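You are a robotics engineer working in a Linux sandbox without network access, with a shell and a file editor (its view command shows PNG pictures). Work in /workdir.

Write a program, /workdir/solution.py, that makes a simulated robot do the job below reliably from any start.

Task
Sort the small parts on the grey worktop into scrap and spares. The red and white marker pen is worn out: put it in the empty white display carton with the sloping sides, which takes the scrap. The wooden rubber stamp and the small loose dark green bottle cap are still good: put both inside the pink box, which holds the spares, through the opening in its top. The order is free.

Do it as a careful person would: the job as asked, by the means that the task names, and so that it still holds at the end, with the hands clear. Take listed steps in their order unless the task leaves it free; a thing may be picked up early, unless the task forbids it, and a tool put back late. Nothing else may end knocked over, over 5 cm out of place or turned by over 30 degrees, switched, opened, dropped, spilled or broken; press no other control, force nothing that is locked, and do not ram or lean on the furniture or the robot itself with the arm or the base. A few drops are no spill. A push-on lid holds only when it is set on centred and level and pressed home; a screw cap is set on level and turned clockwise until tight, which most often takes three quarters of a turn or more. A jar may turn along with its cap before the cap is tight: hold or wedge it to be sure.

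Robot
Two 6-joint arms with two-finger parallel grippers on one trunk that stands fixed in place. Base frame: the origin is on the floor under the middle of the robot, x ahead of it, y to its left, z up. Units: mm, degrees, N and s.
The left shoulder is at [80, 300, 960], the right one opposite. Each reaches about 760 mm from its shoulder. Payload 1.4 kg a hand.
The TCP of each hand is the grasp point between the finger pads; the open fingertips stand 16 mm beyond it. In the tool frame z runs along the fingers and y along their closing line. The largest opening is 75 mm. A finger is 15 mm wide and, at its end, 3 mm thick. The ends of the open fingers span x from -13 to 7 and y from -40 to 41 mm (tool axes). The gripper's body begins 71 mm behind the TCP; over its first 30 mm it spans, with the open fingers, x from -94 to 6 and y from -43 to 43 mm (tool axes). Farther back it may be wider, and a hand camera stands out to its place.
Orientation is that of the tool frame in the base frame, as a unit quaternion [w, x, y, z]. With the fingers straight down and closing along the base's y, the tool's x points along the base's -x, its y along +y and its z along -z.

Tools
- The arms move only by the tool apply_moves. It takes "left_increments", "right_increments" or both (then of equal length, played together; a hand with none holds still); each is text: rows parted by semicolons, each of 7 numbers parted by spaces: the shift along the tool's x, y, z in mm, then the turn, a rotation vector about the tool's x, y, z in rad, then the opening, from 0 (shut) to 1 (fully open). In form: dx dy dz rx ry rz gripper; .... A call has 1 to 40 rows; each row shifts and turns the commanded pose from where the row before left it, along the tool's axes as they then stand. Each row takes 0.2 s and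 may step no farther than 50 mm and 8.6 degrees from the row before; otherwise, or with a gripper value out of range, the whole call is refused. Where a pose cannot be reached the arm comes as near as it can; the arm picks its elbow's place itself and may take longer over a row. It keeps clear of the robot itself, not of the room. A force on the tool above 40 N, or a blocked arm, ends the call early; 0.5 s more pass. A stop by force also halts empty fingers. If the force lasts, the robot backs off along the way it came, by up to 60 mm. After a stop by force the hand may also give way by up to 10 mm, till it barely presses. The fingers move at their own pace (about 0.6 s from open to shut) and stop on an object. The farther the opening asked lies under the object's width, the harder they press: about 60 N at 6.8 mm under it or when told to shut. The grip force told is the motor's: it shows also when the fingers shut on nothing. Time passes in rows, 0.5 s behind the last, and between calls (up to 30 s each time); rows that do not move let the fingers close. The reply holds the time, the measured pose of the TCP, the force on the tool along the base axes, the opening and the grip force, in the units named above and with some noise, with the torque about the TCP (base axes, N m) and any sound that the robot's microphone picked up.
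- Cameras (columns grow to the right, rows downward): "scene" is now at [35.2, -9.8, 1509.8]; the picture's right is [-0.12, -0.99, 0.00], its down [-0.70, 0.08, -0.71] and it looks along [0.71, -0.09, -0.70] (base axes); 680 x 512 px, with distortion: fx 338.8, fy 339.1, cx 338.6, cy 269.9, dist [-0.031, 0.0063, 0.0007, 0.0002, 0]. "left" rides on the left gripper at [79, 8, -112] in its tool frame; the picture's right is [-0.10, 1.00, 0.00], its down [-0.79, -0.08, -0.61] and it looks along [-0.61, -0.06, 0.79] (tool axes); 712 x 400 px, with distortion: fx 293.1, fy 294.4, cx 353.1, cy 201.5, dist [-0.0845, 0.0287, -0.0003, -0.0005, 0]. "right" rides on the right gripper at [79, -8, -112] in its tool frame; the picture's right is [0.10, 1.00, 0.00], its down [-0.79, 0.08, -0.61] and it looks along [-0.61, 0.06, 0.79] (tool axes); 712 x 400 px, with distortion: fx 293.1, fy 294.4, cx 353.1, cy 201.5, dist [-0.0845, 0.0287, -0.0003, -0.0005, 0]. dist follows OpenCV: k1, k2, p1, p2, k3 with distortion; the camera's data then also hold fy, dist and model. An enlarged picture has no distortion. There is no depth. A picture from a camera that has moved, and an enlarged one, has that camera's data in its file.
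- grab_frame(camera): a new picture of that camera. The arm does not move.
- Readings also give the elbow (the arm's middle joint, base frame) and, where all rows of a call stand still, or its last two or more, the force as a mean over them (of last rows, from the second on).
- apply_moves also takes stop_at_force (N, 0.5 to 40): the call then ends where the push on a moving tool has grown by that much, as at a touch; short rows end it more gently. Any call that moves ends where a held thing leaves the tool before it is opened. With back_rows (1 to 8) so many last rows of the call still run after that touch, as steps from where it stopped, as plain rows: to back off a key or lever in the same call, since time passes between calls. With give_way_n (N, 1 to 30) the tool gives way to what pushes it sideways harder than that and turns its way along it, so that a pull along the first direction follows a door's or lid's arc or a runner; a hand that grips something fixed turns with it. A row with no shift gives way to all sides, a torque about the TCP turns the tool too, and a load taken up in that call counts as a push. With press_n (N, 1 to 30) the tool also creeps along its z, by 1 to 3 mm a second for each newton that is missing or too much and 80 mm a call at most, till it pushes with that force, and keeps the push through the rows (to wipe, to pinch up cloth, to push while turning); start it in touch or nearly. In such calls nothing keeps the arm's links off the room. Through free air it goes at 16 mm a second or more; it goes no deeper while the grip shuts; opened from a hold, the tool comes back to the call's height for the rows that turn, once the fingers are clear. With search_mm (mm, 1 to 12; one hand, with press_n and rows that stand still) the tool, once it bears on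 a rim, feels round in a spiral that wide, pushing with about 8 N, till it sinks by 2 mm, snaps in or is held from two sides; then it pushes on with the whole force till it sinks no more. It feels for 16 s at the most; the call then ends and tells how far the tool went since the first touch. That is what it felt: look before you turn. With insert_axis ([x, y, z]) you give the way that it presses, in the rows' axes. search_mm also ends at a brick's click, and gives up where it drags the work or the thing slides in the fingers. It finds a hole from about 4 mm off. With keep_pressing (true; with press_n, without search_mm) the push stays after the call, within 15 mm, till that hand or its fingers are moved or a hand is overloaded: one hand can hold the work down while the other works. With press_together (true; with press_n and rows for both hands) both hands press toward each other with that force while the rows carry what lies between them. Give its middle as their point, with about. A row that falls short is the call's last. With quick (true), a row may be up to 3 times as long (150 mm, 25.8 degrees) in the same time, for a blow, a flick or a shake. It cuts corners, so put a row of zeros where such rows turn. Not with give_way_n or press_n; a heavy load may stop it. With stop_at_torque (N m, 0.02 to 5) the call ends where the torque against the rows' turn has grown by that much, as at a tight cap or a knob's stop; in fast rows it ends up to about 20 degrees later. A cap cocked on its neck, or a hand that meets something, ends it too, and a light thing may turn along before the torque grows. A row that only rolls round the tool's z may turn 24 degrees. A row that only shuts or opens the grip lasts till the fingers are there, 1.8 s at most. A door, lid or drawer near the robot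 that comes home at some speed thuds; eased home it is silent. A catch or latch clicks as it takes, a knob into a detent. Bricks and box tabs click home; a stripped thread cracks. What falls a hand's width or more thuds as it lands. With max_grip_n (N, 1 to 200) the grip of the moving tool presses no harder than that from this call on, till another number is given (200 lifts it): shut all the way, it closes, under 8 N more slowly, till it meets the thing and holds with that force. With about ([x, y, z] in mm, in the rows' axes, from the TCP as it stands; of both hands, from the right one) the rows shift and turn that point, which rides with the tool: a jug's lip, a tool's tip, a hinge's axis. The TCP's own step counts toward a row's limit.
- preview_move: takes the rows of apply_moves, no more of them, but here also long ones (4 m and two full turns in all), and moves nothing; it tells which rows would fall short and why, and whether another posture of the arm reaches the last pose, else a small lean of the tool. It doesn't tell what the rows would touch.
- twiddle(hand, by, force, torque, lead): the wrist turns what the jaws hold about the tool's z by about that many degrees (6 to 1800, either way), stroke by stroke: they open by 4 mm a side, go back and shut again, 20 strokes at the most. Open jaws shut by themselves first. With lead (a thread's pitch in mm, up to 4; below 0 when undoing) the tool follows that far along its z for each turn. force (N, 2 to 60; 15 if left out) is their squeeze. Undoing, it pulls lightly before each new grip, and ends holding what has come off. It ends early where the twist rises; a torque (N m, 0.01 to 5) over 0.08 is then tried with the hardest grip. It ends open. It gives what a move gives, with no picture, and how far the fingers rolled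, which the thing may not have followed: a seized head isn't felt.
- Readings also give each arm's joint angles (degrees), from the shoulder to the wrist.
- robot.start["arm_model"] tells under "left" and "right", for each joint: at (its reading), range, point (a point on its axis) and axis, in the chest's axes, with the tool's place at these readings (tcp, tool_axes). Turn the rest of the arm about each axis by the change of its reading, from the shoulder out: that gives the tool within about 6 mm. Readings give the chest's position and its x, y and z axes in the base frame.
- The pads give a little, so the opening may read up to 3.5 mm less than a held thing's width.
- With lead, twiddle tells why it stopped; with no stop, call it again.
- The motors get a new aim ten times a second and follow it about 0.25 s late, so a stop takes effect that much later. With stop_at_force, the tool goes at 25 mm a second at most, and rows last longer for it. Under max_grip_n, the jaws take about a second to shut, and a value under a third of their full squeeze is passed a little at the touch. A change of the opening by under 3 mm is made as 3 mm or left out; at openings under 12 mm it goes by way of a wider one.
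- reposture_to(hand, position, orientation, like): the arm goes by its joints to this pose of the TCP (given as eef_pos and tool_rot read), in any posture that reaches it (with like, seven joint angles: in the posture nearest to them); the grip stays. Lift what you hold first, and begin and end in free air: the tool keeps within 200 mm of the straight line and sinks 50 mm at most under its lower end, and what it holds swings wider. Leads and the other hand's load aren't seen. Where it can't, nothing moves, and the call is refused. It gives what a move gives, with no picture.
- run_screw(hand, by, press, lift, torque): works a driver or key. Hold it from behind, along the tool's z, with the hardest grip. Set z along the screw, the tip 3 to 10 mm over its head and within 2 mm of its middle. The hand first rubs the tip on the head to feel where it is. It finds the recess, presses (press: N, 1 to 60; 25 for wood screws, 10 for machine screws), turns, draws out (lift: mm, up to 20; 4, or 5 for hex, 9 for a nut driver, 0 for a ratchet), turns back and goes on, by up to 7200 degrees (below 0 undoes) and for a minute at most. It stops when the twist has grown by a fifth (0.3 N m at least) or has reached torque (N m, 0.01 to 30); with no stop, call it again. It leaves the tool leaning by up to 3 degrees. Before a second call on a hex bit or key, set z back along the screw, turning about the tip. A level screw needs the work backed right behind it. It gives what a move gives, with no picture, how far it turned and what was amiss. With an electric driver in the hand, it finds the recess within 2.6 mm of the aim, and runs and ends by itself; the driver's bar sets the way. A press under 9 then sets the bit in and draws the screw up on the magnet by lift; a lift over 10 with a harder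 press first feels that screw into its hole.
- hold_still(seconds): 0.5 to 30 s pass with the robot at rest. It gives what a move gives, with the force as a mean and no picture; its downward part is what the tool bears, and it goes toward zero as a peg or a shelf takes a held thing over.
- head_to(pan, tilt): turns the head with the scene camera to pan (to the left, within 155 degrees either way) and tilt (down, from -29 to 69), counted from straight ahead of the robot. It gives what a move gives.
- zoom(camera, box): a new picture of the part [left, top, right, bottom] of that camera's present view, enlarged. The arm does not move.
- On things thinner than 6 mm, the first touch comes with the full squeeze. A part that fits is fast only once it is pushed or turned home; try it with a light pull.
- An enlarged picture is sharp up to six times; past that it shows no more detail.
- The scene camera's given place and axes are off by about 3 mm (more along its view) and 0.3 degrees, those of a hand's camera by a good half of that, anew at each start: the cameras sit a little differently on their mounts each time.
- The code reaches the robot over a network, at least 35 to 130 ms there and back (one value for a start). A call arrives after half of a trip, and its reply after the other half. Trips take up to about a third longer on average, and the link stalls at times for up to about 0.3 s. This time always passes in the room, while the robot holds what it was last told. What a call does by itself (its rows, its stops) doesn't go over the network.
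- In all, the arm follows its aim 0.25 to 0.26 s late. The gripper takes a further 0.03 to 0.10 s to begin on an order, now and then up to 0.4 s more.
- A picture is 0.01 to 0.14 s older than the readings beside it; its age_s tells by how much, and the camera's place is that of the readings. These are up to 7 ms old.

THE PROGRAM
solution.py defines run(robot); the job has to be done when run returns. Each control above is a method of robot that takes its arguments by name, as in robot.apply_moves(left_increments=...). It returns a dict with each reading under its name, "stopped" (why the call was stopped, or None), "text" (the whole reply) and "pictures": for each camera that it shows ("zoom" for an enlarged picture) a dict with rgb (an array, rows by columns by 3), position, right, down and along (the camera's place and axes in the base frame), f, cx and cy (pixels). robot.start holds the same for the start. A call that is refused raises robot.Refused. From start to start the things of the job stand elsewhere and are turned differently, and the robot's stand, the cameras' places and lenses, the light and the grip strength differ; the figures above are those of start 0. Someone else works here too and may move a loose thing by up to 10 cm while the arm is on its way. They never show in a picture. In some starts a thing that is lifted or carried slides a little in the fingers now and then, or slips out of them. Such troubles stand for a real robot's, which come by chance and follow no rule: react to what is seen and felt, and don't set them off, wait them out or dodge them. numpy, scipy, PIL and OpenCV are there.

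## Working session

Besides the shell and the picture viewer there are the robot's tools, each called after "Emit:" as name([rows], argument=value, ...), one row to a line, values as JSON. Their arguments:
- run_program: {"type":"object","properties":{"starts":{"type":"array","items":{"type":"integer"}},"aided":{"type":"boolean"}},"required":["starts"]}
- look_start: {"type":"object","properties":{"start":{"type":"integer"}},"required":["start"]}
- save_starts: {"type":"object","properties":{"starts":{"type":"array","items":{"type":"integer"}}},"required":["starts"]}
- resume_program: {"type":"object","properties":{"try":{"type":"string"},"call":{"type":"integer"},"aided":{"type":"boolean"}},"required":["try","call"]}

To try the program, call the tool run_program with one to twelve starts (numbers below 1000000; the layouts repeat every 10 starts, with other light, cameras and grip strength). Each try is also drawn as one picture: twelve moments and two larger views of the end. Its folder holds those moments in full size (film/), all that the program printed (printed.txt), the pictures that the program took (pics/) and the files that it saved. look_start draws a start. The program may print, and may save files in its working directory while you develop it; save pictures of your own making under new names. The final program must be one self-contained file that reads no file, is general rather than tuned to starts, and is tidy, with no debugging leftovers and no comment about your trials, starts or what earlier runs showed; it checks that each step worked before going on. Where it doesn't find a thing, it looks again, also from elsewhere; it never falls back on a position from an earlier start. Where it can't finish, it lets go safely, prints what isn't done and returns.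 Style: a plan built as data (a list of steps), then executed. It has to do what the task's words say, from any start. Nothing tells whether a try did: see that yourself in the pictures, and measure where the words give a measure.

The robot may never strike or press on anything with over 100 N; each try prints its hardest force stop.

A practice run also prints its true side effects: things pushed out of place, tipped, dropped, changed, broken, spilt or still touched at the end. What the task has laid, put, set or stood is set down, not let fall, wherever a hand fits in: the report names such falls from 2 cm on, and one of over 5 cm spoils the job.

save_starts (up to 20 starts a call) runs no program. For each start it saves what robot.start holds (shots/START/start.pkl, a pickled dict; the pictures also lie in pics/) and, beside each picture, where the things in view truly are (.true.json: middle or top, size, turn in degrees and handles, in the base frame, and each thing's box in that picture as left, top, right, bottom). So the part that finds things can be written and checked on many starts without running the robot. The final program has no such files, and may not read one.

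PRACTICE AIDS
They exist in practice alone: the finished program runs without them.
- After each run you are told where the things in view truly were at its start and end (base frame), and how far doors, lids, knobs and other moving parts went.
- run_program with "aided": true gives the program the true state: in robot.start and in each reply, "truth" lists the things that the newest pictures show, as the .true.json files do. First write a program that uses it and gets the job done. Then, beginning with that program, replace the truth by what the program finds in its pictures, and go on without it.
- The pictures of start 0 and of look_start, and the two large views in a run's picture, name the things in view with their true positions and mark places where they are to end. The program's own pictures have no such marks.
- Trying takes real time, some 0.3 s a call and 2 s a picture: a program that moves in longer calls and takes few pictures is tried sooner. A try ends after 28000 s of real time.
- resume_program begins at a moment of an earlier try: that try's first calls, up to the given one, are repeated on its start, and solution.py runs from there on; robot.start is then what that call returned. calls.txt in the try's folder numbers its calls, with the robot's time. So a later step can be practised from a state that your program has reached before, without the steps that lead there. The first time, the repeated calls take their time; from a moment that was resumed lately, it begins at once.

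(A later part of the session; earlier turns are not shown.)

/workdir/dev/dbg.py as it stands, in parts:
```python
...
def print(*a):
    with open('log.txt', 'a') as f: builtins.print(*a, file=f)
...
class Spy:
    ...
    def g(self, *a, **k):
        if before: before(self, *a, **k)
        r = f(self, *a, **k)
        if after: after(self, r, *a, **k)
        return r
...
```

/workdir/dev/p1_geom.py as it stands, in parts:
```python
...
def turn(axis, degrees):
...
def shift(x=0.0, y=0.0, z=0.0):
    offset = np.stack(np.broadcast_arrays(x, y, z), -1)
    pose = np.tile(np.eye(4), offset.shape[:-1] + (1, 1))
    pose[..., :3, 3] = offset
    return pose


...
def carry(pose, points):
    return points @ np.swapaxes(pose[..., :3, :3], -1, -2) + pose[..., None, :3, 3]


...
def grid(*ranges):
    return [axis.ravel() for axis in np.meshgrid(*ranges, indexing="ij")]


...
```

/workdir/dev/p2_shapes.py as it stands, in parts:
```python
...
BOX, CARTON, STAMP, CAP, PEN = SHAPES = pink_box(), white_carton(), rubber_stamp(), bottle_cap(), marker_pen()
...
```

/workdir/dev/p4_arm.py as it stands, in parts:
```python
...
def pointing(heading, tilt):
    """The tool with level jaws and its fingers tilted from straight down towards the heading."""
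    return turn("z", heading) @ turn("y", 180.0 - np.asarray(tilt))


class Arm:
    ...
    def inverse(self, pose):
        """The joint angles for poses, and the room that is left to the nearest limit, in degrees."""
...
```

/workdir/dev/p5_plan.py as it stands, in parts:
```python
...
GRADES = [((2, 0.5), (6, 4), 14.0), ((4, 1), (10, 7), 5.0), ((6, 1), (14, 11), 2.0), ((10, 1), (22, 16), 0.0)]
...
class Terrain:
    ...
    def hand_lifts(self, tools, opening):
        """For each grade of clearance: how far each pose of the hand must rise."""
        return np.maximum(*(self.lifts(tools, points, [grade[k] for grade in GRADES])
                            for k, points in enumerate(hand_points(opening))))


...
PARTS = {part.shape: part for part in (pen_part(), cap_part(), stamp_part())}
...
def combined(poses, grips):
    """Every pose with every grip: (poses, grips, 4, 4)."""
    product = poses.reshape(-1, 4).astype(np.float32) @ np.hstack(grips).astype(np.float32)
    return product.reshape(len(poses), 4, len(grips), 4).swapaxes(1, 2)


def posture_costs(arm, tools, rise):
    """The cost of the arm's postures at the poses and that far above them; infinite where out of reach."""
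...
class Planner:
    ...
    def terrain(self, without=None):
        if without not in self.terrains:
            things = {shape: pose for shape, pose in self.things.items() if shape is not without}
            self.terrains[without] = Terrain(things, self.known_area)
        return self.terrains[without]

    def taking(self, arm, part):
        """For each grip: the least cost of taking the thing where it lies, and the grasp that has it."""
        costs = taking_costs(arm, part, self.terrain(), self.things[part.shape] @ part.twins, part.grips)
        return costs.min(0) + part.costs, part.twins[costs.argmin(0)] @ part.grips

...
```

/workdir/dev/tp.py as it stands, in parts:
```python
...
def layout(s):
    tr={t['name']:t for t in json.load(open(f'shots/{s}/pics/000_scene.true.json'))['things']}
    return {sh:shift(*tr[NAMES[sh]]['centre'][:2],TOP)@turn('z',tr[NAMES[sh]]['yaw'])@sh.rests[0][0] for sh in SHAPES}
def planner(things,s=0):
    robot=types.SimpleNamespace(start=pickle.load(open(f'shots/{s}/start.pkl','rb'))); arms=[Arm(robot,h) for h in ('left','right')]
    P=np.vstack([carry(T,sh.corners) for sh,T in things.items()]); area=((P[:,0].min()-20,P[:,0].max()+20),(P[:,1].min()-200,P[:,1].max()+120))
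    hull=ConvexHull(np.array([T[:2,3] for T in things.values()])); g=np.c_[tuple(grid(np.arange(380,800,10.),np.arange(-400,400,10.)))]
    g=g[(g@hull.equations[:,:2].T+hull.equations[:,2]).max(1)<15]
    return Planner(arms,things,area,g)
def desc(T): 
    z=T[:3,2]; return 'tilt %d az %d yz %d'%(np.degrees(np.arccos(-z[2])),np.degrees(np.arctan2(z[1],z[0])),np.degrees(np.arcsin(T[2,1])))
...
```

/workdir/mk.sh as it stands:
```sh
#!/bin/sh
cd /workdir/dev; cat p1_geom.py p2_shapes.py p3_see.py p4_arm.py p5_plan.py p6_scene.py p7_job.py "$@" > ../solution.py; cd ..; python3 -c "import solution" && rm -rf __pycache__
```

```bash
cd /workdir; d=$(ls -d runs/010*30* | head -1); echo $d; ls $d; cat $d/log.txt; cat $d/printed.txt; head -30 $d/calls.txt
```

```text
runs/010_start30
calls.txt
film
film.png
log.txt
look01.jpg
look02.jpg
look03.jpg
look04.jpg
look05.jpg
look06.jpg
look07.jpg
look08.jpg
look09.jpg
look10.jpg
look11.jpg
look12.jpg
look13.jpg
look14.jpg
look15.jpg
look16.jpg
look17.jpg
look18.jpg
look19.jpg
look20.jpg
looks.pkl
pics
printed.txt
sent.pkl
solution.py
  survey box [605.  80.] 104 1.96 | carton [ 615. -213.] -83 1.66 | stamp [435. 165.] 54 1.88 | cap [ 448. -222.] 2 1.97 | pen [431. -82.] -148 1.91 missing []
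STEP call 10 marker pen right white carton cost 1.0
  look 1 right marker pen True [409.3 -95.4 944.9] tilt 28 az 29 yz -1 step [-4.9 -0.1 -5.9 -2.9  1.4  0.8] box 0.94/139 c0.63 car 0.88/236 c0.74 sta 0.93/185 c0.92 cap 1.00/36 c0.89 pen 0.95/176 c0.89 
  look 2 right marker pen True [417.8 -88.9 921.4] tilt 30 az 31 yz 0 step [-0.6  1.2 -0.4 -0.1  0.1  0.1] box 0.96/134 c0.54 car 0.80/213 c0.72 sta 0.96/181 c0.90 cap 1.00/31 c0.87 pen 0.94/181 c0.86 
  creep miss [-0.1 -0.3  0.3 -0.1 -0.1 -0.1] lag [-1.2 -1.2 -4.8 -0.2  0.5  0.1] F [1.1, 1.6, 1.3]
  look 3 right marker pen True [417.2 -89.6 902. ] tilt 30 az 32 yz 0 step [-0.2 -0.3 -0.2  0.1 -0.1 -0. ] box 1.00/48 c0.21 car 0.67/207 c0.70 sta 0.98/178 c0.84 cap 0.85/37 c0.88 pen 0.93/185 c0.79 
  creep miss [ 0.1  0.5  0.9  0.2 -0.2  0.3] lag [-1.3 -1.2 -4.5 -0.3  0.3  0.2] F [-3.9, -1.4, 2.1]
  look 4 right marker pen True [416.9 -90.5 887.5] tilt 29 az 31 yz 0 step [-0.1  0.1  0.4  0.1 -0.1 -0. ] box 1.00/51 c0.25 car 0.69/203 c0.74 sta 0.94/179 c0.84 cap 0.83/27 c0.62 pen 0.89/184 c0.75 
  took call 21 width 15.6 grip [15.9 -0.   8.6] tilt 29 az -179 yz 0
  look 5 right white carton True [ 584.3 -210.4  911.2] tilt 29 az 7 yz 0 step [ 2.3  6.3 -2.2  0.3 -0.2  0.1] box 0.92/87 c0.61 car 0.90/211 c0.62 load 0.98/88 [ 0.3  0.8 -1.7 -0.2 -0.8  0.4]
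  look 6 right white carton True [ 600.9 -210.6  907.8] tilt 29 az 7 yz 0 step [ 1.3  1.3  0.7 -0.2  0.3  0.2] box 0.94/65 c0.54 car 0.94/174 c0.82 load 0.99/89 [ 0.2 -0.  -0.4 -0.   0.1 -0.1]
  creep miss [ 0.4  0.5 -0.9  0.1  0.1 -0.2] lag [-0.2 -0.2 -7.3  0.1  0.7  0.2] F [-0.7, -0.3, 2.5]
  release: lowest 3.8 [ 598.7 -213.8  893.2] tilt 30 az 7 yz 0
  survey box [605.  80.] 104 1.96 | carton [ 615. -213.] -83 1.66 | stamp [435. 165.] 54 1.84 | cap [ 448. -222.] 3 1.96 | pen [ 611. -214.] -173 1.73 missing []
STEP call 37 rubber stamp left pink box cost 2.2
  look 7 left rubber stamp True [328.3 187.3 959.1] tilt 50 az -6 yz 0 step [-3.8  5.2  1.6  0.6 -0.1 -0.4] box 0.77/137 c0.76 car 0.77/289 c0.54 sta 0.94/190 c0.72 cap 0.82/53 c0.88 pen 0.94/48 c0.85 
  look 8 left rubber stamp True [430.1 162.1 962.9] tilt 50 az -6 yz 0 step [ 0.2 -0.6 -1.1 -0.   0.1 -0.1] box 0.79/175 c0.77 car 0.88/232 c0.71 sta 0.75/138 c0.92 pen 1.00/44 c0.93 
  creep miss [-1.1 -0.6  0.5  0.  -0.2  0.1] lag [-1.2  0.8 -4.2  0.1  0.4 -0.3] F [-1.3, -0.3, 1.6]
  look 9 left rubber stamp True [432.5 164.1 944.8] tilt 49 az -6 yz 0 step [ 0.5 -0.4  0.7  0.1  0.   0.1] box 0.84/107 c0.80 car 0.86/228 c0.61 sta 0.74/188 c0.79 pen 1.00/40 c0.92 
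  creep miss [-1.1 -0.6 -1.6 -0.1  0.5  0.1] lag [ 1.6 -1.3  5.7 -0.4 -0.7 -0. ] F [-0.1, -0.3, -1.0]
  look 10 left rubber stamp True [432.1 163.8 932.1] tilt 50 az -6 yz 0 step [-0.3  0.2 -0.2  0.   0.   0.1] box 0.90/94 c0.74 car 0.85/229 c0.78 sta 0.82/184 c0.70 pen 1.00/37 c0.96 
  took call 53 width 30.0 grip [-1.5  2.6 63.3] tilt 50 az -59 yz 0
  look 11 left pink box True [516.9 182.4 964.1] tilt 49 az -35 yz 0 step [-2.2  0.9  0.3 -0.2  0.3  0.2] box 0.73/142 c0.74 car 0.87/272 c0.51 cap 1.00/96 c0.80 pen 1.00/31 c0.85 load 0.87/154 [ 0.9 -0.4 -0.2  0.5 -0.9 -0.1]
  look 12 left pink box True [ 616.4  106.5 1001.2] tilt 51 az -36 yz 0 step [ 4.3  0.1 -2.7  0.1 -0.1 -0.3] box 0.85/66 c1.00 car 0.80/261 c0.28 pen 0.97/39 c0.95 load 0.88/155 [-0.   0.1 -1.5 -0.   0.6  0.2]
  creep miss [ 0.5 -0.1  2.6 -0.1 -0.4  0. ] lag [ 1.7 -0.8 11.8 -0.5 -1.6 -0.2] F [4.5, -0.9, -0.9]
  look 13 left pink box True [610.7 106.  949.7] tilt 50 az -35 yz 0 step [ 0.   0.5  0.9  0.3  0.2 -0.1] box 0.55/156 c0.86 car 0.90/237 c0.48 pen 1.00/25 c0.92 load 0.88/155 [-0.   0.1 -1.5 -0.   0.6  0.2]
  creep miss [ 0.5 -0.2  1.2 -0.2 -0.4  0. ] lag [ 1.4 -2.4  0.2 -0.2  0.   0. ] F [-4.9, 1.4, -1.5]
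  release: lowest 2.6 [610.4 104.7 936.5] tilt 50 az -34 yz 0
  survey box [605.  80.] 104 1.81 | carton [ 615. -213.] -83 1.66 | stamp [611. 106.] 27 1.84 | cap [ 448. -222.] 3 1.97 | pen [ 611. -214.] -173 1.74 missing []
STEP call 80 bottle cap left pink box cost 13.6
  look 14 left bottle cap True [ 419.9 -183.7  919.6] tilt 50 az -50 yz 0 step [-1.7  1.5 -2.3 -0.2  0.1 -0.6] car 0.75/222 c0.67 cap 0.85/96 c0.73 pen 0.91/119 c0.81 
  look 15 left bottle cap True [ 446.1 -218.1  936.3] tilt 50 az -55 yz 0 step [ 0.5 -2.1 -0.1  0.8 -0.2  0.7] car 0.69/282 c0.68 cap 0.92/96 c0.77 pen 0.82/177 c0.79 
  creep miss [-0.1  0.1  1.1 -0.1  0.  -0. ] lag [ 1.4  0.5  8.5 -0.7 -0.5 -0.3] F [4.9, -5.6, 0.9]
  look 16 left bottle cap True [ 446.3 -215.7  904.7] tilt 49 az -57 yz 0 step [-0.   0.2 -1.3  0.1 -0.  -0.1] car 0.64/209 c0.72 cap 0.92/95 c0.80 pen 0.96/118 c0.77 
  creep miss [ 0.2 -0.1  1.   0.  -0.2 -0.1] lag [ 0.7  0.7 -2.   0.2  0.3  0.1] F [-3.4, 3.8, -1.2]
  look 17 left bottle cap True [ 446.2 -214.9  893.4] tilt 50 az -57 yz 0 step [ 0.2  1.3  1.  -0.2  0.1 -0.1] car 0.63/175 c0.68 cap 0.89/95 c0.59 pen 0.95/85 c0.79 
  took call 96 width 23.0 grip [-4.2  7.4 23.8] tilt 50 az -60 yz 0
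  look 18 left pink box True [523.7  86.  966.2] tilt 35 az 3 yz -1 step [-0.1 -0.6  2.4 -0.1 -0.6 -0.3] box 0.87/172 c0.77 car 0.75/109 c0.63 sta 0.49/37 c0.40 load 1.00/48 [ 0.5 -0.5  0.5  0.1 -0.7  0.3]
  look 19 left pink box True [570.9  89.8 989. ] tilt 40 az 11 yz 5 step [ 0.1 -1.1  0.8  0.   0.   0.1] box 0.90/145 c1.00 car 0.80/56 c0.49 sta 0.98/127 c0.74 load 0.98/48 [ 0.2 -0.  -0.1 -0.1  0.   0.3]
  creep miss [ 0.1  0.1 -0.2  0.1  0.1 -0.2] lag [-0.   0.5 -3.1  0.3  0.5 -0.1] F [-3.2, 0.8, 0.7]
  look 20 left pink box True [571.6  90.2 931. ] tilt 36 az 3 yz -1 step [-0.1  0.9 -0.3 -0.   0.1  0.1] box 0.84/167 c0.77 car 0.78/55 c0.46 sta 0.71/40 c0.24 load 0.98/48 [ 0.2 -0.  -0.1 -0.1  0.   0.3]
  creep miss [-0.3 -0.2 -1.2 -0.2 -0.  -0.1] lag [ 0.1 -0.1 -2.9  0.2  0.2  0.2] F [-3.4, 1.5, -0.5]
  release: lowest 20.7 [572.5  89.2 918.2] tilt 36 az 4 yz 0
  survey box [605.  80.] 104 1.82 | carton [ 615. -213.] -83 1.66 | stamp [611. 106.] 26 1.80 | cap [575.  90.] 66 0.64 | pen [ 611. -214.] -173 1.74 missing []
1 3.6 s apply_moves
2 7.2 s apply_moves
3 8.4 s head_to
4 8.5 s grab_frame
5 8.7 s zoom
6 9.7 s zoom
7 14.3 s zoom
8 17.0 s zoom
9 17.3 s zoom
10 20.9 s zoom
11 34.1 s apply_moves
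12 40.8 s apply_moves
13 40.9 s grab_frame
14 44.5 s apply_moves
15 44.6 s grab_frame
16 47.0 s apply_moves
17 48.6 s apply_moves
18 48.7 s grab_frame
19 51.1 s apply_moves
20 51.1 s grab_frame
21 55.1 s apply_moves
22 60.4 s apply_moves
23 60.5 s grab_frame
24 64.4 s apply_moves
25 64.5 s grab_frame
26 66.4 s apply_moves
27 68.4 s apply_moves
28 70.0 s apply_moves
29 71.2 s apply_moves
30 73.2 s apply_moves
```

View /workdir/runs/010_start30/film.png

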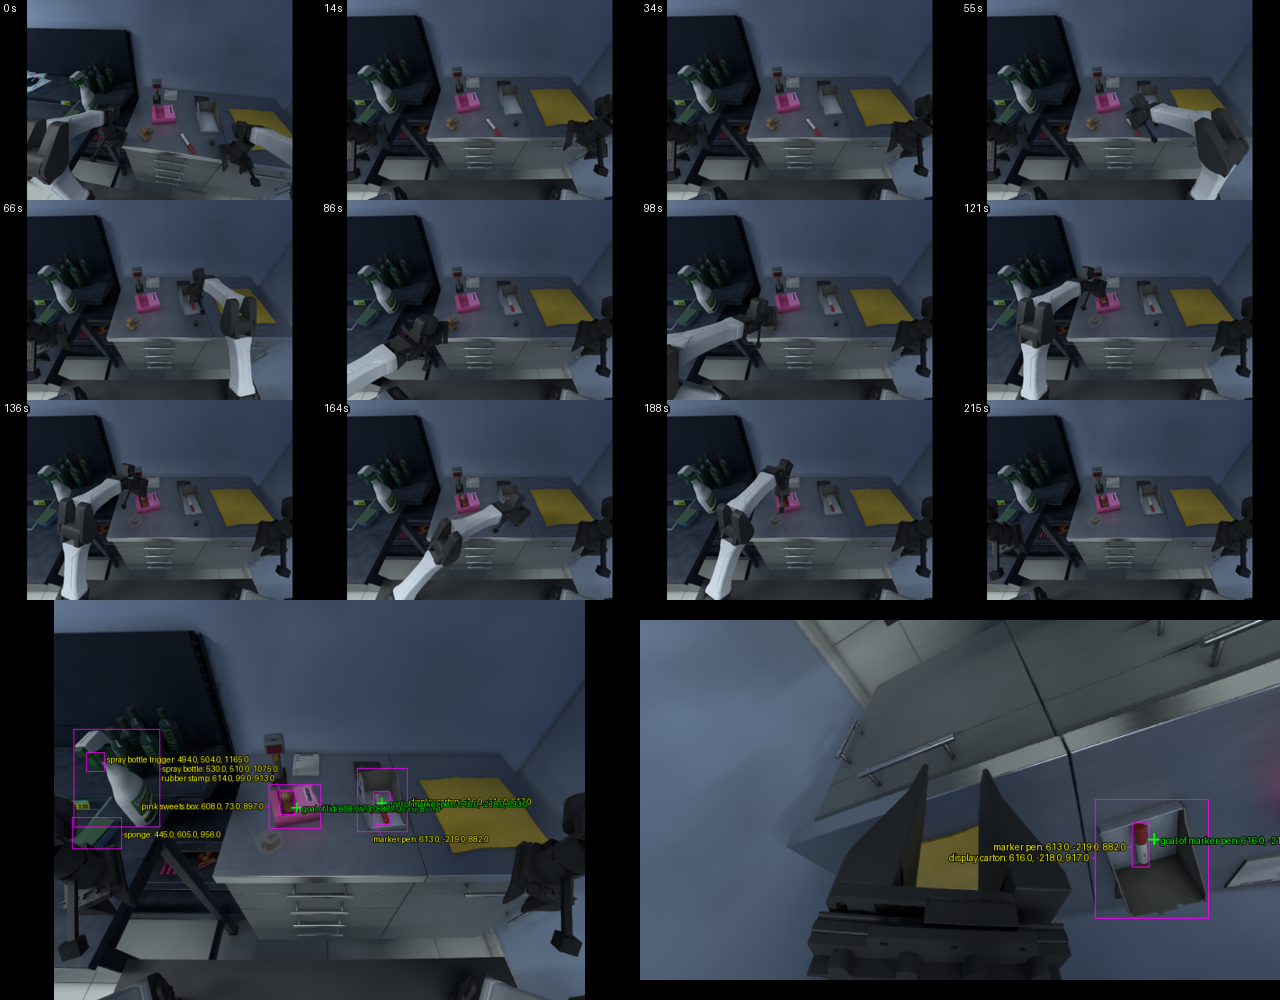

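```bash
cd /workdir; python3 -c "
import json
d=json.load(open('shots/0/pics/000_scene.true.json'))
print(json.dumps(d)[:2500])
for s in range(10):
    tr={t['name']:t for t in json.load(open(f'shots/{s}/pics/000_scene.true.json'))['things']}
    print(s, {k[:6]:([round(x) for x in v['centre'][:2]], round(v['yaw'])) for k,v in tr.items()})
"; ls runs/010_start30/film
```

```text
{"time_s": 0.0, "things": [{"name": "rubber stamp", "centre": [438.0, 158.0, 909.0], "size": [62.0, 32.0, 78.0], "yaw": -127.0, "tilt": 0, "foot_top_z": [870.0, 948.0], "handles": [[438.0, 158.0, 931.0]], "box": [220, 331, 251, 366]}, {"name": "pink sweets box", "centre": [608.0, 73.0, 897.0], "size": [146.0, 120.0, 55.0], "yaw": 104.0, "tilt": 0, "foot_top_z": [870.0, 925.0], "box": [240, 254, 312, 318]}, {"name": "marker pen", "centre": [433.0, -86.0, 879.0], "size": [135.0, 20.0, 18.0], "yaw": -148.0, "tilt": 0, "foot_top_z": [870.0, 888.0], "box": [328, 321, 375, 368]}, {"name": "display carton", "centre": [616.0, -218.0, 917.0], "size": [122.0, 182.0, 95.0], "yaw": -83.0, "tilt": 0, "foot_top_z": [870.0, 965.0], "box": [358, 226, 428, 311]}, {"name": "lid", "centre": [450.0, -226.0, 884.0], "size": [24.0, 24.0, 28.0], "yaw": -90.0, "tilt": 0, "foot_top_z": [870.0, 898.0], "box": [405, 322, 417, 337]}, {"name": "sponge", "centre": [445.0, 605.0, 956.0], "corners": [[494.0, 627.0, 943.0], [406.0, 642.0, 943.0], [396.0, 583.0, 957.0], [484.0, 568.0, 969.0]], "top_z": 972.0, "box": [-23, 325, 17, 343]}, {"name": "spray bottle", "centre": [530.0, 510.0, 1075.0], "size": [111.0, 58.0, 270.0], "yaw": 10.0, "tilt": 0, "foot_top_z": [940.0, 1210.0], "box": [-23, 200, 82, 318]}, {"name": "spray bottle trigger", "centre": [494.0, 504.0, 1165.0], "handles": [[487.0, 502.0, 1160.0]], "moves": "turns", "axis":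 [0.17, -0.98, 0.0], "pivot": [498.0, 504.0, 1188.0], "now": -0.0, "shut_open": [0.0, 20.0], "box": [-23, 233, -4, 259]}, {"name": "microfibre cloth", "centre": [611.0, -562.0, 873.0], "corners": [[777.0, -713.0, 873.0], [757.0, -391.0, 875.0], [434.0, -404.0, 873.0], [455.0, -727.0, 874.0]], "top_z": 876.0, "own_corners": [[434.0, -404.0, 873.0], [455.0, -727.0, 874.0], [777.0, -713.0, 873.0], [757.0, -391.0, 875.0]], "lies_open": 1.0, "box": [438, 227, 588, 330]}, {"name": "cleaning cupboard drawer", "centre": [587.0, -561.0, 740.0], "handles": [[355.0, -561.0, 757.0]], "moves": "slides", "axis": [-1.0, 0.0, 0.0], "now": 0.0, "shut_open": [0.0, 445.0], "box": [438, 358, 577, 390]}, {"name": "top side unit drawer", "centre": [587.0, -10.0, 744.0], "handles": [[355.0, -10.0, 761.0]], "moves": "slides", "axis": [-1.0, 0.0, 0.0], "now": 0.0, "shut_open": [0.0, 445.0], "box": [184, 374, 443, 417]}]}
00_0s.png
01_14s.png
02_34s.png
03_55s.png
04_66s.png
05_86s.png
06_98s.png
07_121s.png
08_136s.png
09_164s.png
10_188s.png
11_215s.pngTraceback (most recent call last):
  File "<string>", line 7, in <module>
    print(s, {k[:6]:([round(x) for x in v['centre'][:2]], round(v['yaw'])) for k,v in tr.items()})
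                                                                ~^^^^^^^
KeyError: 'yaw'
```

```bash
cd /workdir; python3 -c "
import json
N=['pink sweets box','display carton','rubber stamp','lid','marker pen']
for s in range(10):
    tr={t['name']:t for t in json.load(open(f'shots/{s}/pics/000_scene.true.json'))['things']}
    print(s, {k[:6]:([round(x) for x in tr[k]['centre'][:2]], round(tr[k]['yaw'])) for k in N})
"; python3 dev/tp.py 0 1 2 3 4 5 6 7 8 9
```

```text
0 {'pink s': ([608, 73], 104), 'displa': ([616, -218], -83), 'rubber': ([438, 158], -127), 'lid': ([450, -226], -90), 'marker': ([433, -86], -148)}
1 {'pink s': ([653, 51], -93), 'displa': ([642, -214], 29), 'rubber': ([549, 198], 76), 'lid': ([500, -239], -90), 'marker': ([466, -153], 23)}
2 {'pink s': ([627, 32], -93), 'displa': ([580, -184], -175), 'rubber': ([516, 201], -93), 'lid': ([450, -242], -90), 'marker': ([461, -3], 1)}
3 {'pink s': ([690, 43], 93), 'displa': ([656, -279], -4), 'rubber': ([548, 110], -16), 'lid': ([500, -310], -90), 'marker': ([516, -170], 43)}
4 {'pink s': ([577, 36], 167), 'displa': ([655, -176], 158), 'rubber': ([444, -61], 166), 'lid': ([500, -273], -90), 'marker': ([473, -193], -12)}
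5 {'pink s': ([655, 232], -12), 'displa': ([653, 38], -72), 'rubber': ([527, 287], -82), 'lid': ([500, -70], -90), 'marker': ([451, 39], 119)}
6 {'pink s': ([605, 269], 105), 'displa': ([660, 13], 0), 'rubber': ([453, 268], -70), 'lid': ([500, -67], -90), 'marker': ([541, 59], -75)}
7 {'pink s': ([581, 102], 126), 'displa': ([645, -123], 75), 'rubber': ([511, 265], -63), 'lid': ([500, -126], -90), 'marker': ([451, 171], 98)}
8 {'pink s': ([585, 85], 36), 'displa': ([599, -169], -4), 'rubber': ([449, 132], -104), 'lid': ([450, -228], -90), 'marker': ([457, -25], -95)}
9 {'pink s': ([589, 156], -32), 'displa': ([608, -202], 69), 'rubber': ([406, 147], 153), 'lid': ([450, -223], -90), 'marker': ([482, -30], 87)}
[ 29. -18. 110.  78.   0.  -1.] 8.617542743050862 8.526512829121202e-14
[-29. -18. 110.  78.  -0.   1.] 8.617542743050862 8.526512829121202e-14
0 15s
    marker pen right white carton 0 cost 1.1 take 1.1 tilt 29 az 31 yz 0 room 61 -> [ 616. -218.] tilt 29 az 6 yz 0 room 20 leave 0.0 drop 0 tip 0
    rubber stamp left pink box -1 cost 2.2 take 0.1 tilt 50 az -7 yz 0 room 41 -> [620.  97.] tilt 50 az -36 yz 0 room 30 leave 2.1 drop 0 tip 0
    bottle cap left pink box 1 cost 14.9 take 3.5 tilt 50 az -52 yz 0 room 11 -> [572.  83.] tilt 42 az 6 yz 0 room 31 leave 10.1 drop 14 tip 8
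1 34s
    marker pen right white carton 0 cost 12.6 take 0.5 tilt 25 az 23 yz 0 room 53 -> [ 652. -231.] tilt 36 az -1 yz 14 room 13 leave 8.2 drop 12 tip 17
    rubber stamp left pink box 1 cost 4.4 take 2.2 tilt 65 az 26 yz 0 room 27 -> [669.  30.] tilt 65 az -43 yz 0 room 23 leave 2.2 drop 0 tip 0
    bottle cap right pink box -1 cost 28.3 take 3.1 tilt 50 az 7 yz 0 room 44 -> [630.  38.] tilt 57 az 12 yz 0 room 19 leave 24.0 drop 19 tip 8
2 34s
    marker pen right white carton 0 cost 6.2 take 1.4 tilt 20 az 0 yz 0 room 26 -> [ 591. -173.] tilt 24 az -25 yz 14 room 18 leave 4.1 drop 3 tip 15
    rubber stamp left pink box 1 cost 4.7 take 2.3 tilt 65 az 26 yz 0 room 25 -> [643.  11.] tilt 65 az -53 yz 0 room 25 leave 2.4 drop 0 tip 0
    bottle cap right pink box -1 cost 19.1 take 3.1 tilt 40 az 7 yz 0 room 44 -> [604.  15.] tilt 48 az 4 yz 0 room 14 leave 11.8 drop 14 tip 8
3 39s
    marker pen right white carton 0 cost 8.6 take 0.8 tilt 20 az 43 yz 0 room 26 -> [ 655. -299.] tilt 35 az -4 yz 29 room 19 leave 6.3 drop 11 tip 30
    rubber stamp left pink box -1 cost 4.2 take 1.3 tilt 65 az -26 yz 0 room 52 -> [706.  64.] tilt 65 az -17 yz 0 room 18 leave 2.5 drop 1 tip 0
    bottle cap right None 1 cost 41.4 take 0.3 tilt 20 az 0 yz 0 room 43 -> [ 510. -110.] tilt 20 az -19 yz 0 room 21 leave 0.3 drop 0 tip 0
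    bottle cap left pink box 1 cost 24.6 take 3.1 tilt 45 az -42 yz 0 room 24 -> [667.  58.] tilt 53 az -4 yz 0 room 16 leave 18.8 drop 13 tip 8
4 11s
    marker pen right white carton 0 cost 13.7 take 1.0 tilt 25 az -12 yz 0 room 49 -> [ 662. -157.] tilt 50 az -4 yz -28 room 16 leave 4.8 drop 7 tip 34
    rubber stamp left pink box -1 cost 2.7 take 0.5 tilt 40 az -84 yz 0 room 28 -> [561.  57.] tilt 40 az -3 yz 0 room 25 leave 2.2 drop 0 tip 0
    bottle cap right pink box 1 cost 13.6 take 3.1 tilt 40 az 0 yz 0 room 55 -> [556.  19.] tilt 41 az 0 yz 12 room 21 leave 7.3 drop 14 tip 12
5 9s
    rubber stamp left pink box -1 cost 2.0 take 0.0 tilt 54 az -2 yz 0 room 49 -> [671. 211.] tilt 54 az -12 yz 0 room 33 leave 2.0 drop 0 tip 0
    marker pen left white carton 0 cost 7.4 take 1.3 tilt 29 az -61 yz 0 room 53 -> [640.  46.] tilt 47 az 6 yz -29 room 22 leave 1.3 drop 2 tip 31
    bottle cap left pink box 1 cost 12.8 take 1.6 tilt 40 az -37 yz 0 room 29 -> [687. 257.] tilt 48 az -11 yz 0 room 20 leave 9.8 drop 14 tip 8
6 18s
    rubber stamp left pink box -1 cost 3.4 take 1.2 tilt 40 az 60 yz 0 room 33 -> [616. 293.] tilt 40 az -24 yz 0 room 25 leave 2.2 drop 0 tip 0
    marker pen left white carton 0 cost 27.3 take 11.5 tilt 34 az -75 yz 0 room 14 -> [660.  -7.] tilt 58 az -25 yz 28 room 12 leave 7.9 drop 14 tip 34
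    bottle cap left pink box 1 cost 10.0 take 1.8 tilt 34 az -37 yz 0 room 20 -> [568. 280.] tilt 26 az 14 yz 0 room 29 leave 6.9 drop 14 tip 8
7 20s
    rubber stamp left pink box 1 cost 2.5 take 0.2 tilt 40 az 17 yz 0 room 55 -> [555. 109.] tilt 40 az -54 yz 0 room 32 leave 2.3 drop 0 tip 0
    marker pen left None 0 cost 29.9 take 1.3 tilt 25 az -82 yz 0 room 35 -> [470. -10.] tilt 25 az 0 yz 0 room 20 leave 0.3 drop 0 tip 0
    marker pen right white carton 0 cost 12.4 take 0.8 tilt 20 az 0 yz 0 room 17 -> [ 651. -100.] tilt 40 az 13 yz 29 room 16 leave 6.9 drop 4 tip 31
    bottle cap left pink box -1 cost 9.9 take 1.6 tilt 50 az -45 yz 0 room 32 -> [594. 137.] tilt 42 az -46 yz 0 room 30 leave 7.1 drop 14 tip 8
8 12s
    marker pen right white carton 0 cost 5.3 take 1.7 tilt 29 az 84 yz 0 room 38 -> [ 623. -171.] tilt 33 az 49 yz -14 room 15 leave 2.8 drop 4 tip 15
    rubber stamp left pink box -1 cost 2.3 take 0.2 tilt 50 az -44 yz 0 room 47 -> [611.  83.] tilt 50 az -4 yz 0 room 31 leave 2.1 drop 0 tip 0
    bottle cap left pink box 1 cost 15.4 take 4.0 tilt 50 az -52 yz 0 room 11 -> [584. 125.] tilt 42 az -46 yz 0 room 34 leave 10.1 drop 14 tip 8
9 11s
    marker pen right white carton 0 cost 6.9 take 1.1 tilt 25 az 87 yz 0 room 19 -> [ 612. -191.] tilt 28 az -15 yz 14 room 16 leave 5.1 drop 6 tip 15
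    rubber stamp left pink box -1 cost 3.0 take 0.7 tilt 45 az -67 yz 0 room 36 -> [597. 131.] tilt 45 az 7 yz 0 room 31 leave 2.2 drop 0 tip 0
    bottle cap left pink box 1 cost 11.4 take 1.2 tilt 50 az -52 yz 0 room 13 -> [626. 169.] tilt 42 az -24 yz 0 room 28 leave 8.9 drop 11 tip 8
```

```bash
cd /workdir
cat > dev/lay1.py <<'E'
import sys; sys.path.insert(0,'dev')
from tp import *
import tp
def in_reach(arm, tools, lim=0.8):
    near = (tools[..., 2, 2] < -0.2) & (np.abs(tools[..., 2, 1]) < lim)
    near[near] = arm.inverse(tools[near])[1] > 3
    return near
tp.in_reach=in_reach
heading_, tilt, roll, depth = grid(np.arange(0, 360, 10.0), np.r_[-30:130:8], [-24,-12, 0, 12,24], [3, 7])
G = shift(z=61) @ pointing(heading_, tilt) @ turn("z", roll) @ shift((9 - depth) / 2, 0, -depth)
part=PARTS[STAMP]; part.grips=G; part.costs=np.abs(roll)/8+(depth-3)/3; part.open_to_leave=44
def pose(kx,ky,kz,th,psi=0): return shift(kx,ky,kz)@turn('z',psi)@turn('y',th)@turn('z',90)@shift(z=-61)
def gap(T): return min(BOX.solids[k].gap(carry(T,STAMP.skin)).min() for k in range(6))
if __name__=='__main__':
  for s in range(10):
    pl=planner(layout(s),s); B=pl.things[BOX]; terr=pl.terrain(STAMP)
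    for arm in pl.arms:
        take,_=pl.taking(arm,part); best=np.full(len(G),np.inf); info=np.zeros((len(G),2))
        for y in (-18,18):
            path=np.array([pose(62,y,112,35),pose(48,y,85,38),pose(30,y,66,42),pose(19,y,52,56)])
            tools=combined(B@path,G); ok=in_reach(arm,tools).all(0)
            t=tools[:,ok].reshape(-1,4,4)
            if not len(t): continue
            fits=(terr.hand_lifts(t,36)<=0.1).reshape(4,len(path),-1).all(1)
            c=np.where(fits,np.array([[g[2]] for g in GRADES]),np.inf).min(0)+posture_costs(arm,t,20).reshape(len(path),-1).max(0)
            best[ok]=np.minimum(best[ok],c)
        tot=best+take; k=tot.argmin(); j=(best+part.costs).argmin()
        f=np.isfinite(best)
        print(s,arm.side,'direct %.1f'%tot[k], (tilt[k],roll[k]) if np.isfinite(tot[k]) else '', '| leave only %.1f'%(best+part.costs)[j], 'tilt %d roll %d'%(tilt[j],roll[j]), desc(B@path[-1]@G[j]), 'tilts', (tilt[f].min(),tilt[f].max()) if f.any() else None)
E
time python3 dev/lay1.py
```

```text
0 left direct inf  | leave only 11.1 tilt -30 roll -24 tilt 41 az -40 yz 30 tilts (np.int64(-30), np.int64(82))
0 right direct inf  | leave only 21.5 tilt 98 roll 12 tilt 50 az 64 yz -15 tilts (np.int64(90), np.int64(98))
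1 left direct inf  | leave only 8.1 tilt 90 roll 0 tilt 44 az -47 yz 24 tilts (np.int64(74), np.int64(98))
1 right direct inf  | leave only inf tilt -30 roll -24 tilt 61 az 121 yz 60 tilts None
2 left direct inf  | leave only 6.8 tilt 90 roll 0 tilt 44 az -47 yz 24 tilts (np.int64(74), np.int64(98))
2 right direct inf  | leave only inf tilt -30 roll -24 tilt 61 az 121 yz 60 tilts None
3 left direct inf  | leave only inf tilt -30 roll -24 tilt 61 az -52 yz 60 tilts None
3 right direct inf  | leave only inf tilt -30 roll -24 tilt 61 az -52 yz 60 tilts None
4 left direct inf  | leave only 0.8 tilt -6 roll 0 tilt 50 az -13 yz 0 tilts (np.int64(-14), np.int64(10))
4 right direct inf  | leave only 24.7 tilt 10 roll 12 tilt 65 az -11 yz 2 tilts (np.int64(10), np.int64(10))
5 left direct inf  | leave only 3.4 tilt 98 roll 0 tilt 42 az -12 yz 0 tilts (np.int64(98), np.int64(106))
5 right direct inf  | leave only inf tilt -30 roll -24 tilt 61 az -157 yz 60 tilts None
6 left direct inf  | leave only 4.6 tilt 74 roll 0 tilt 40 az 31 yz -32 tilts (np.int64(-30), np.int64(98))
6 right direct inf  | leave only inf tilt -30 roll -24 tilt 61 az -40 yz 60 tilts None
7 left direct 23.9 (np.int64(10), np.int64(-12)) | leave only 0.4 tilt -6 roll 0 tilt 50 az -54 yz 0 tilts (np.int64(-30), np.int64(10))
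7 right direct inf  | leave only 18.7 tilt 82 roll 0 tilt 52 az 53 yz -39 tilts (np.int64(74), np.int64(82))
8 left direct inf  | leave only 1.7 tilt 82 roll 0 tilt 31 az -3 yz -16 tilts (np.int64(66), np.int64(106))
8 right direct inf  | leave only inf tilt -30 roll -24 tilt 61 az -109 yz 60 tilts None
9 left direct inf  | leave only 0.0 tilt 90 roll 0 tilt 35 az -14 yz 8 tilts (np.int64(82), np.int64(106))
9 right direct inf  | leave only inf tilt -30 roll -24 tilt 61 az -177 yz 60 tilts None
real	0m2.553s
user	0m4.339s
sys	0m0.225s
```

```bash
cd /workdir
./mk.sh dbg.py
```

```text
(no output)
```

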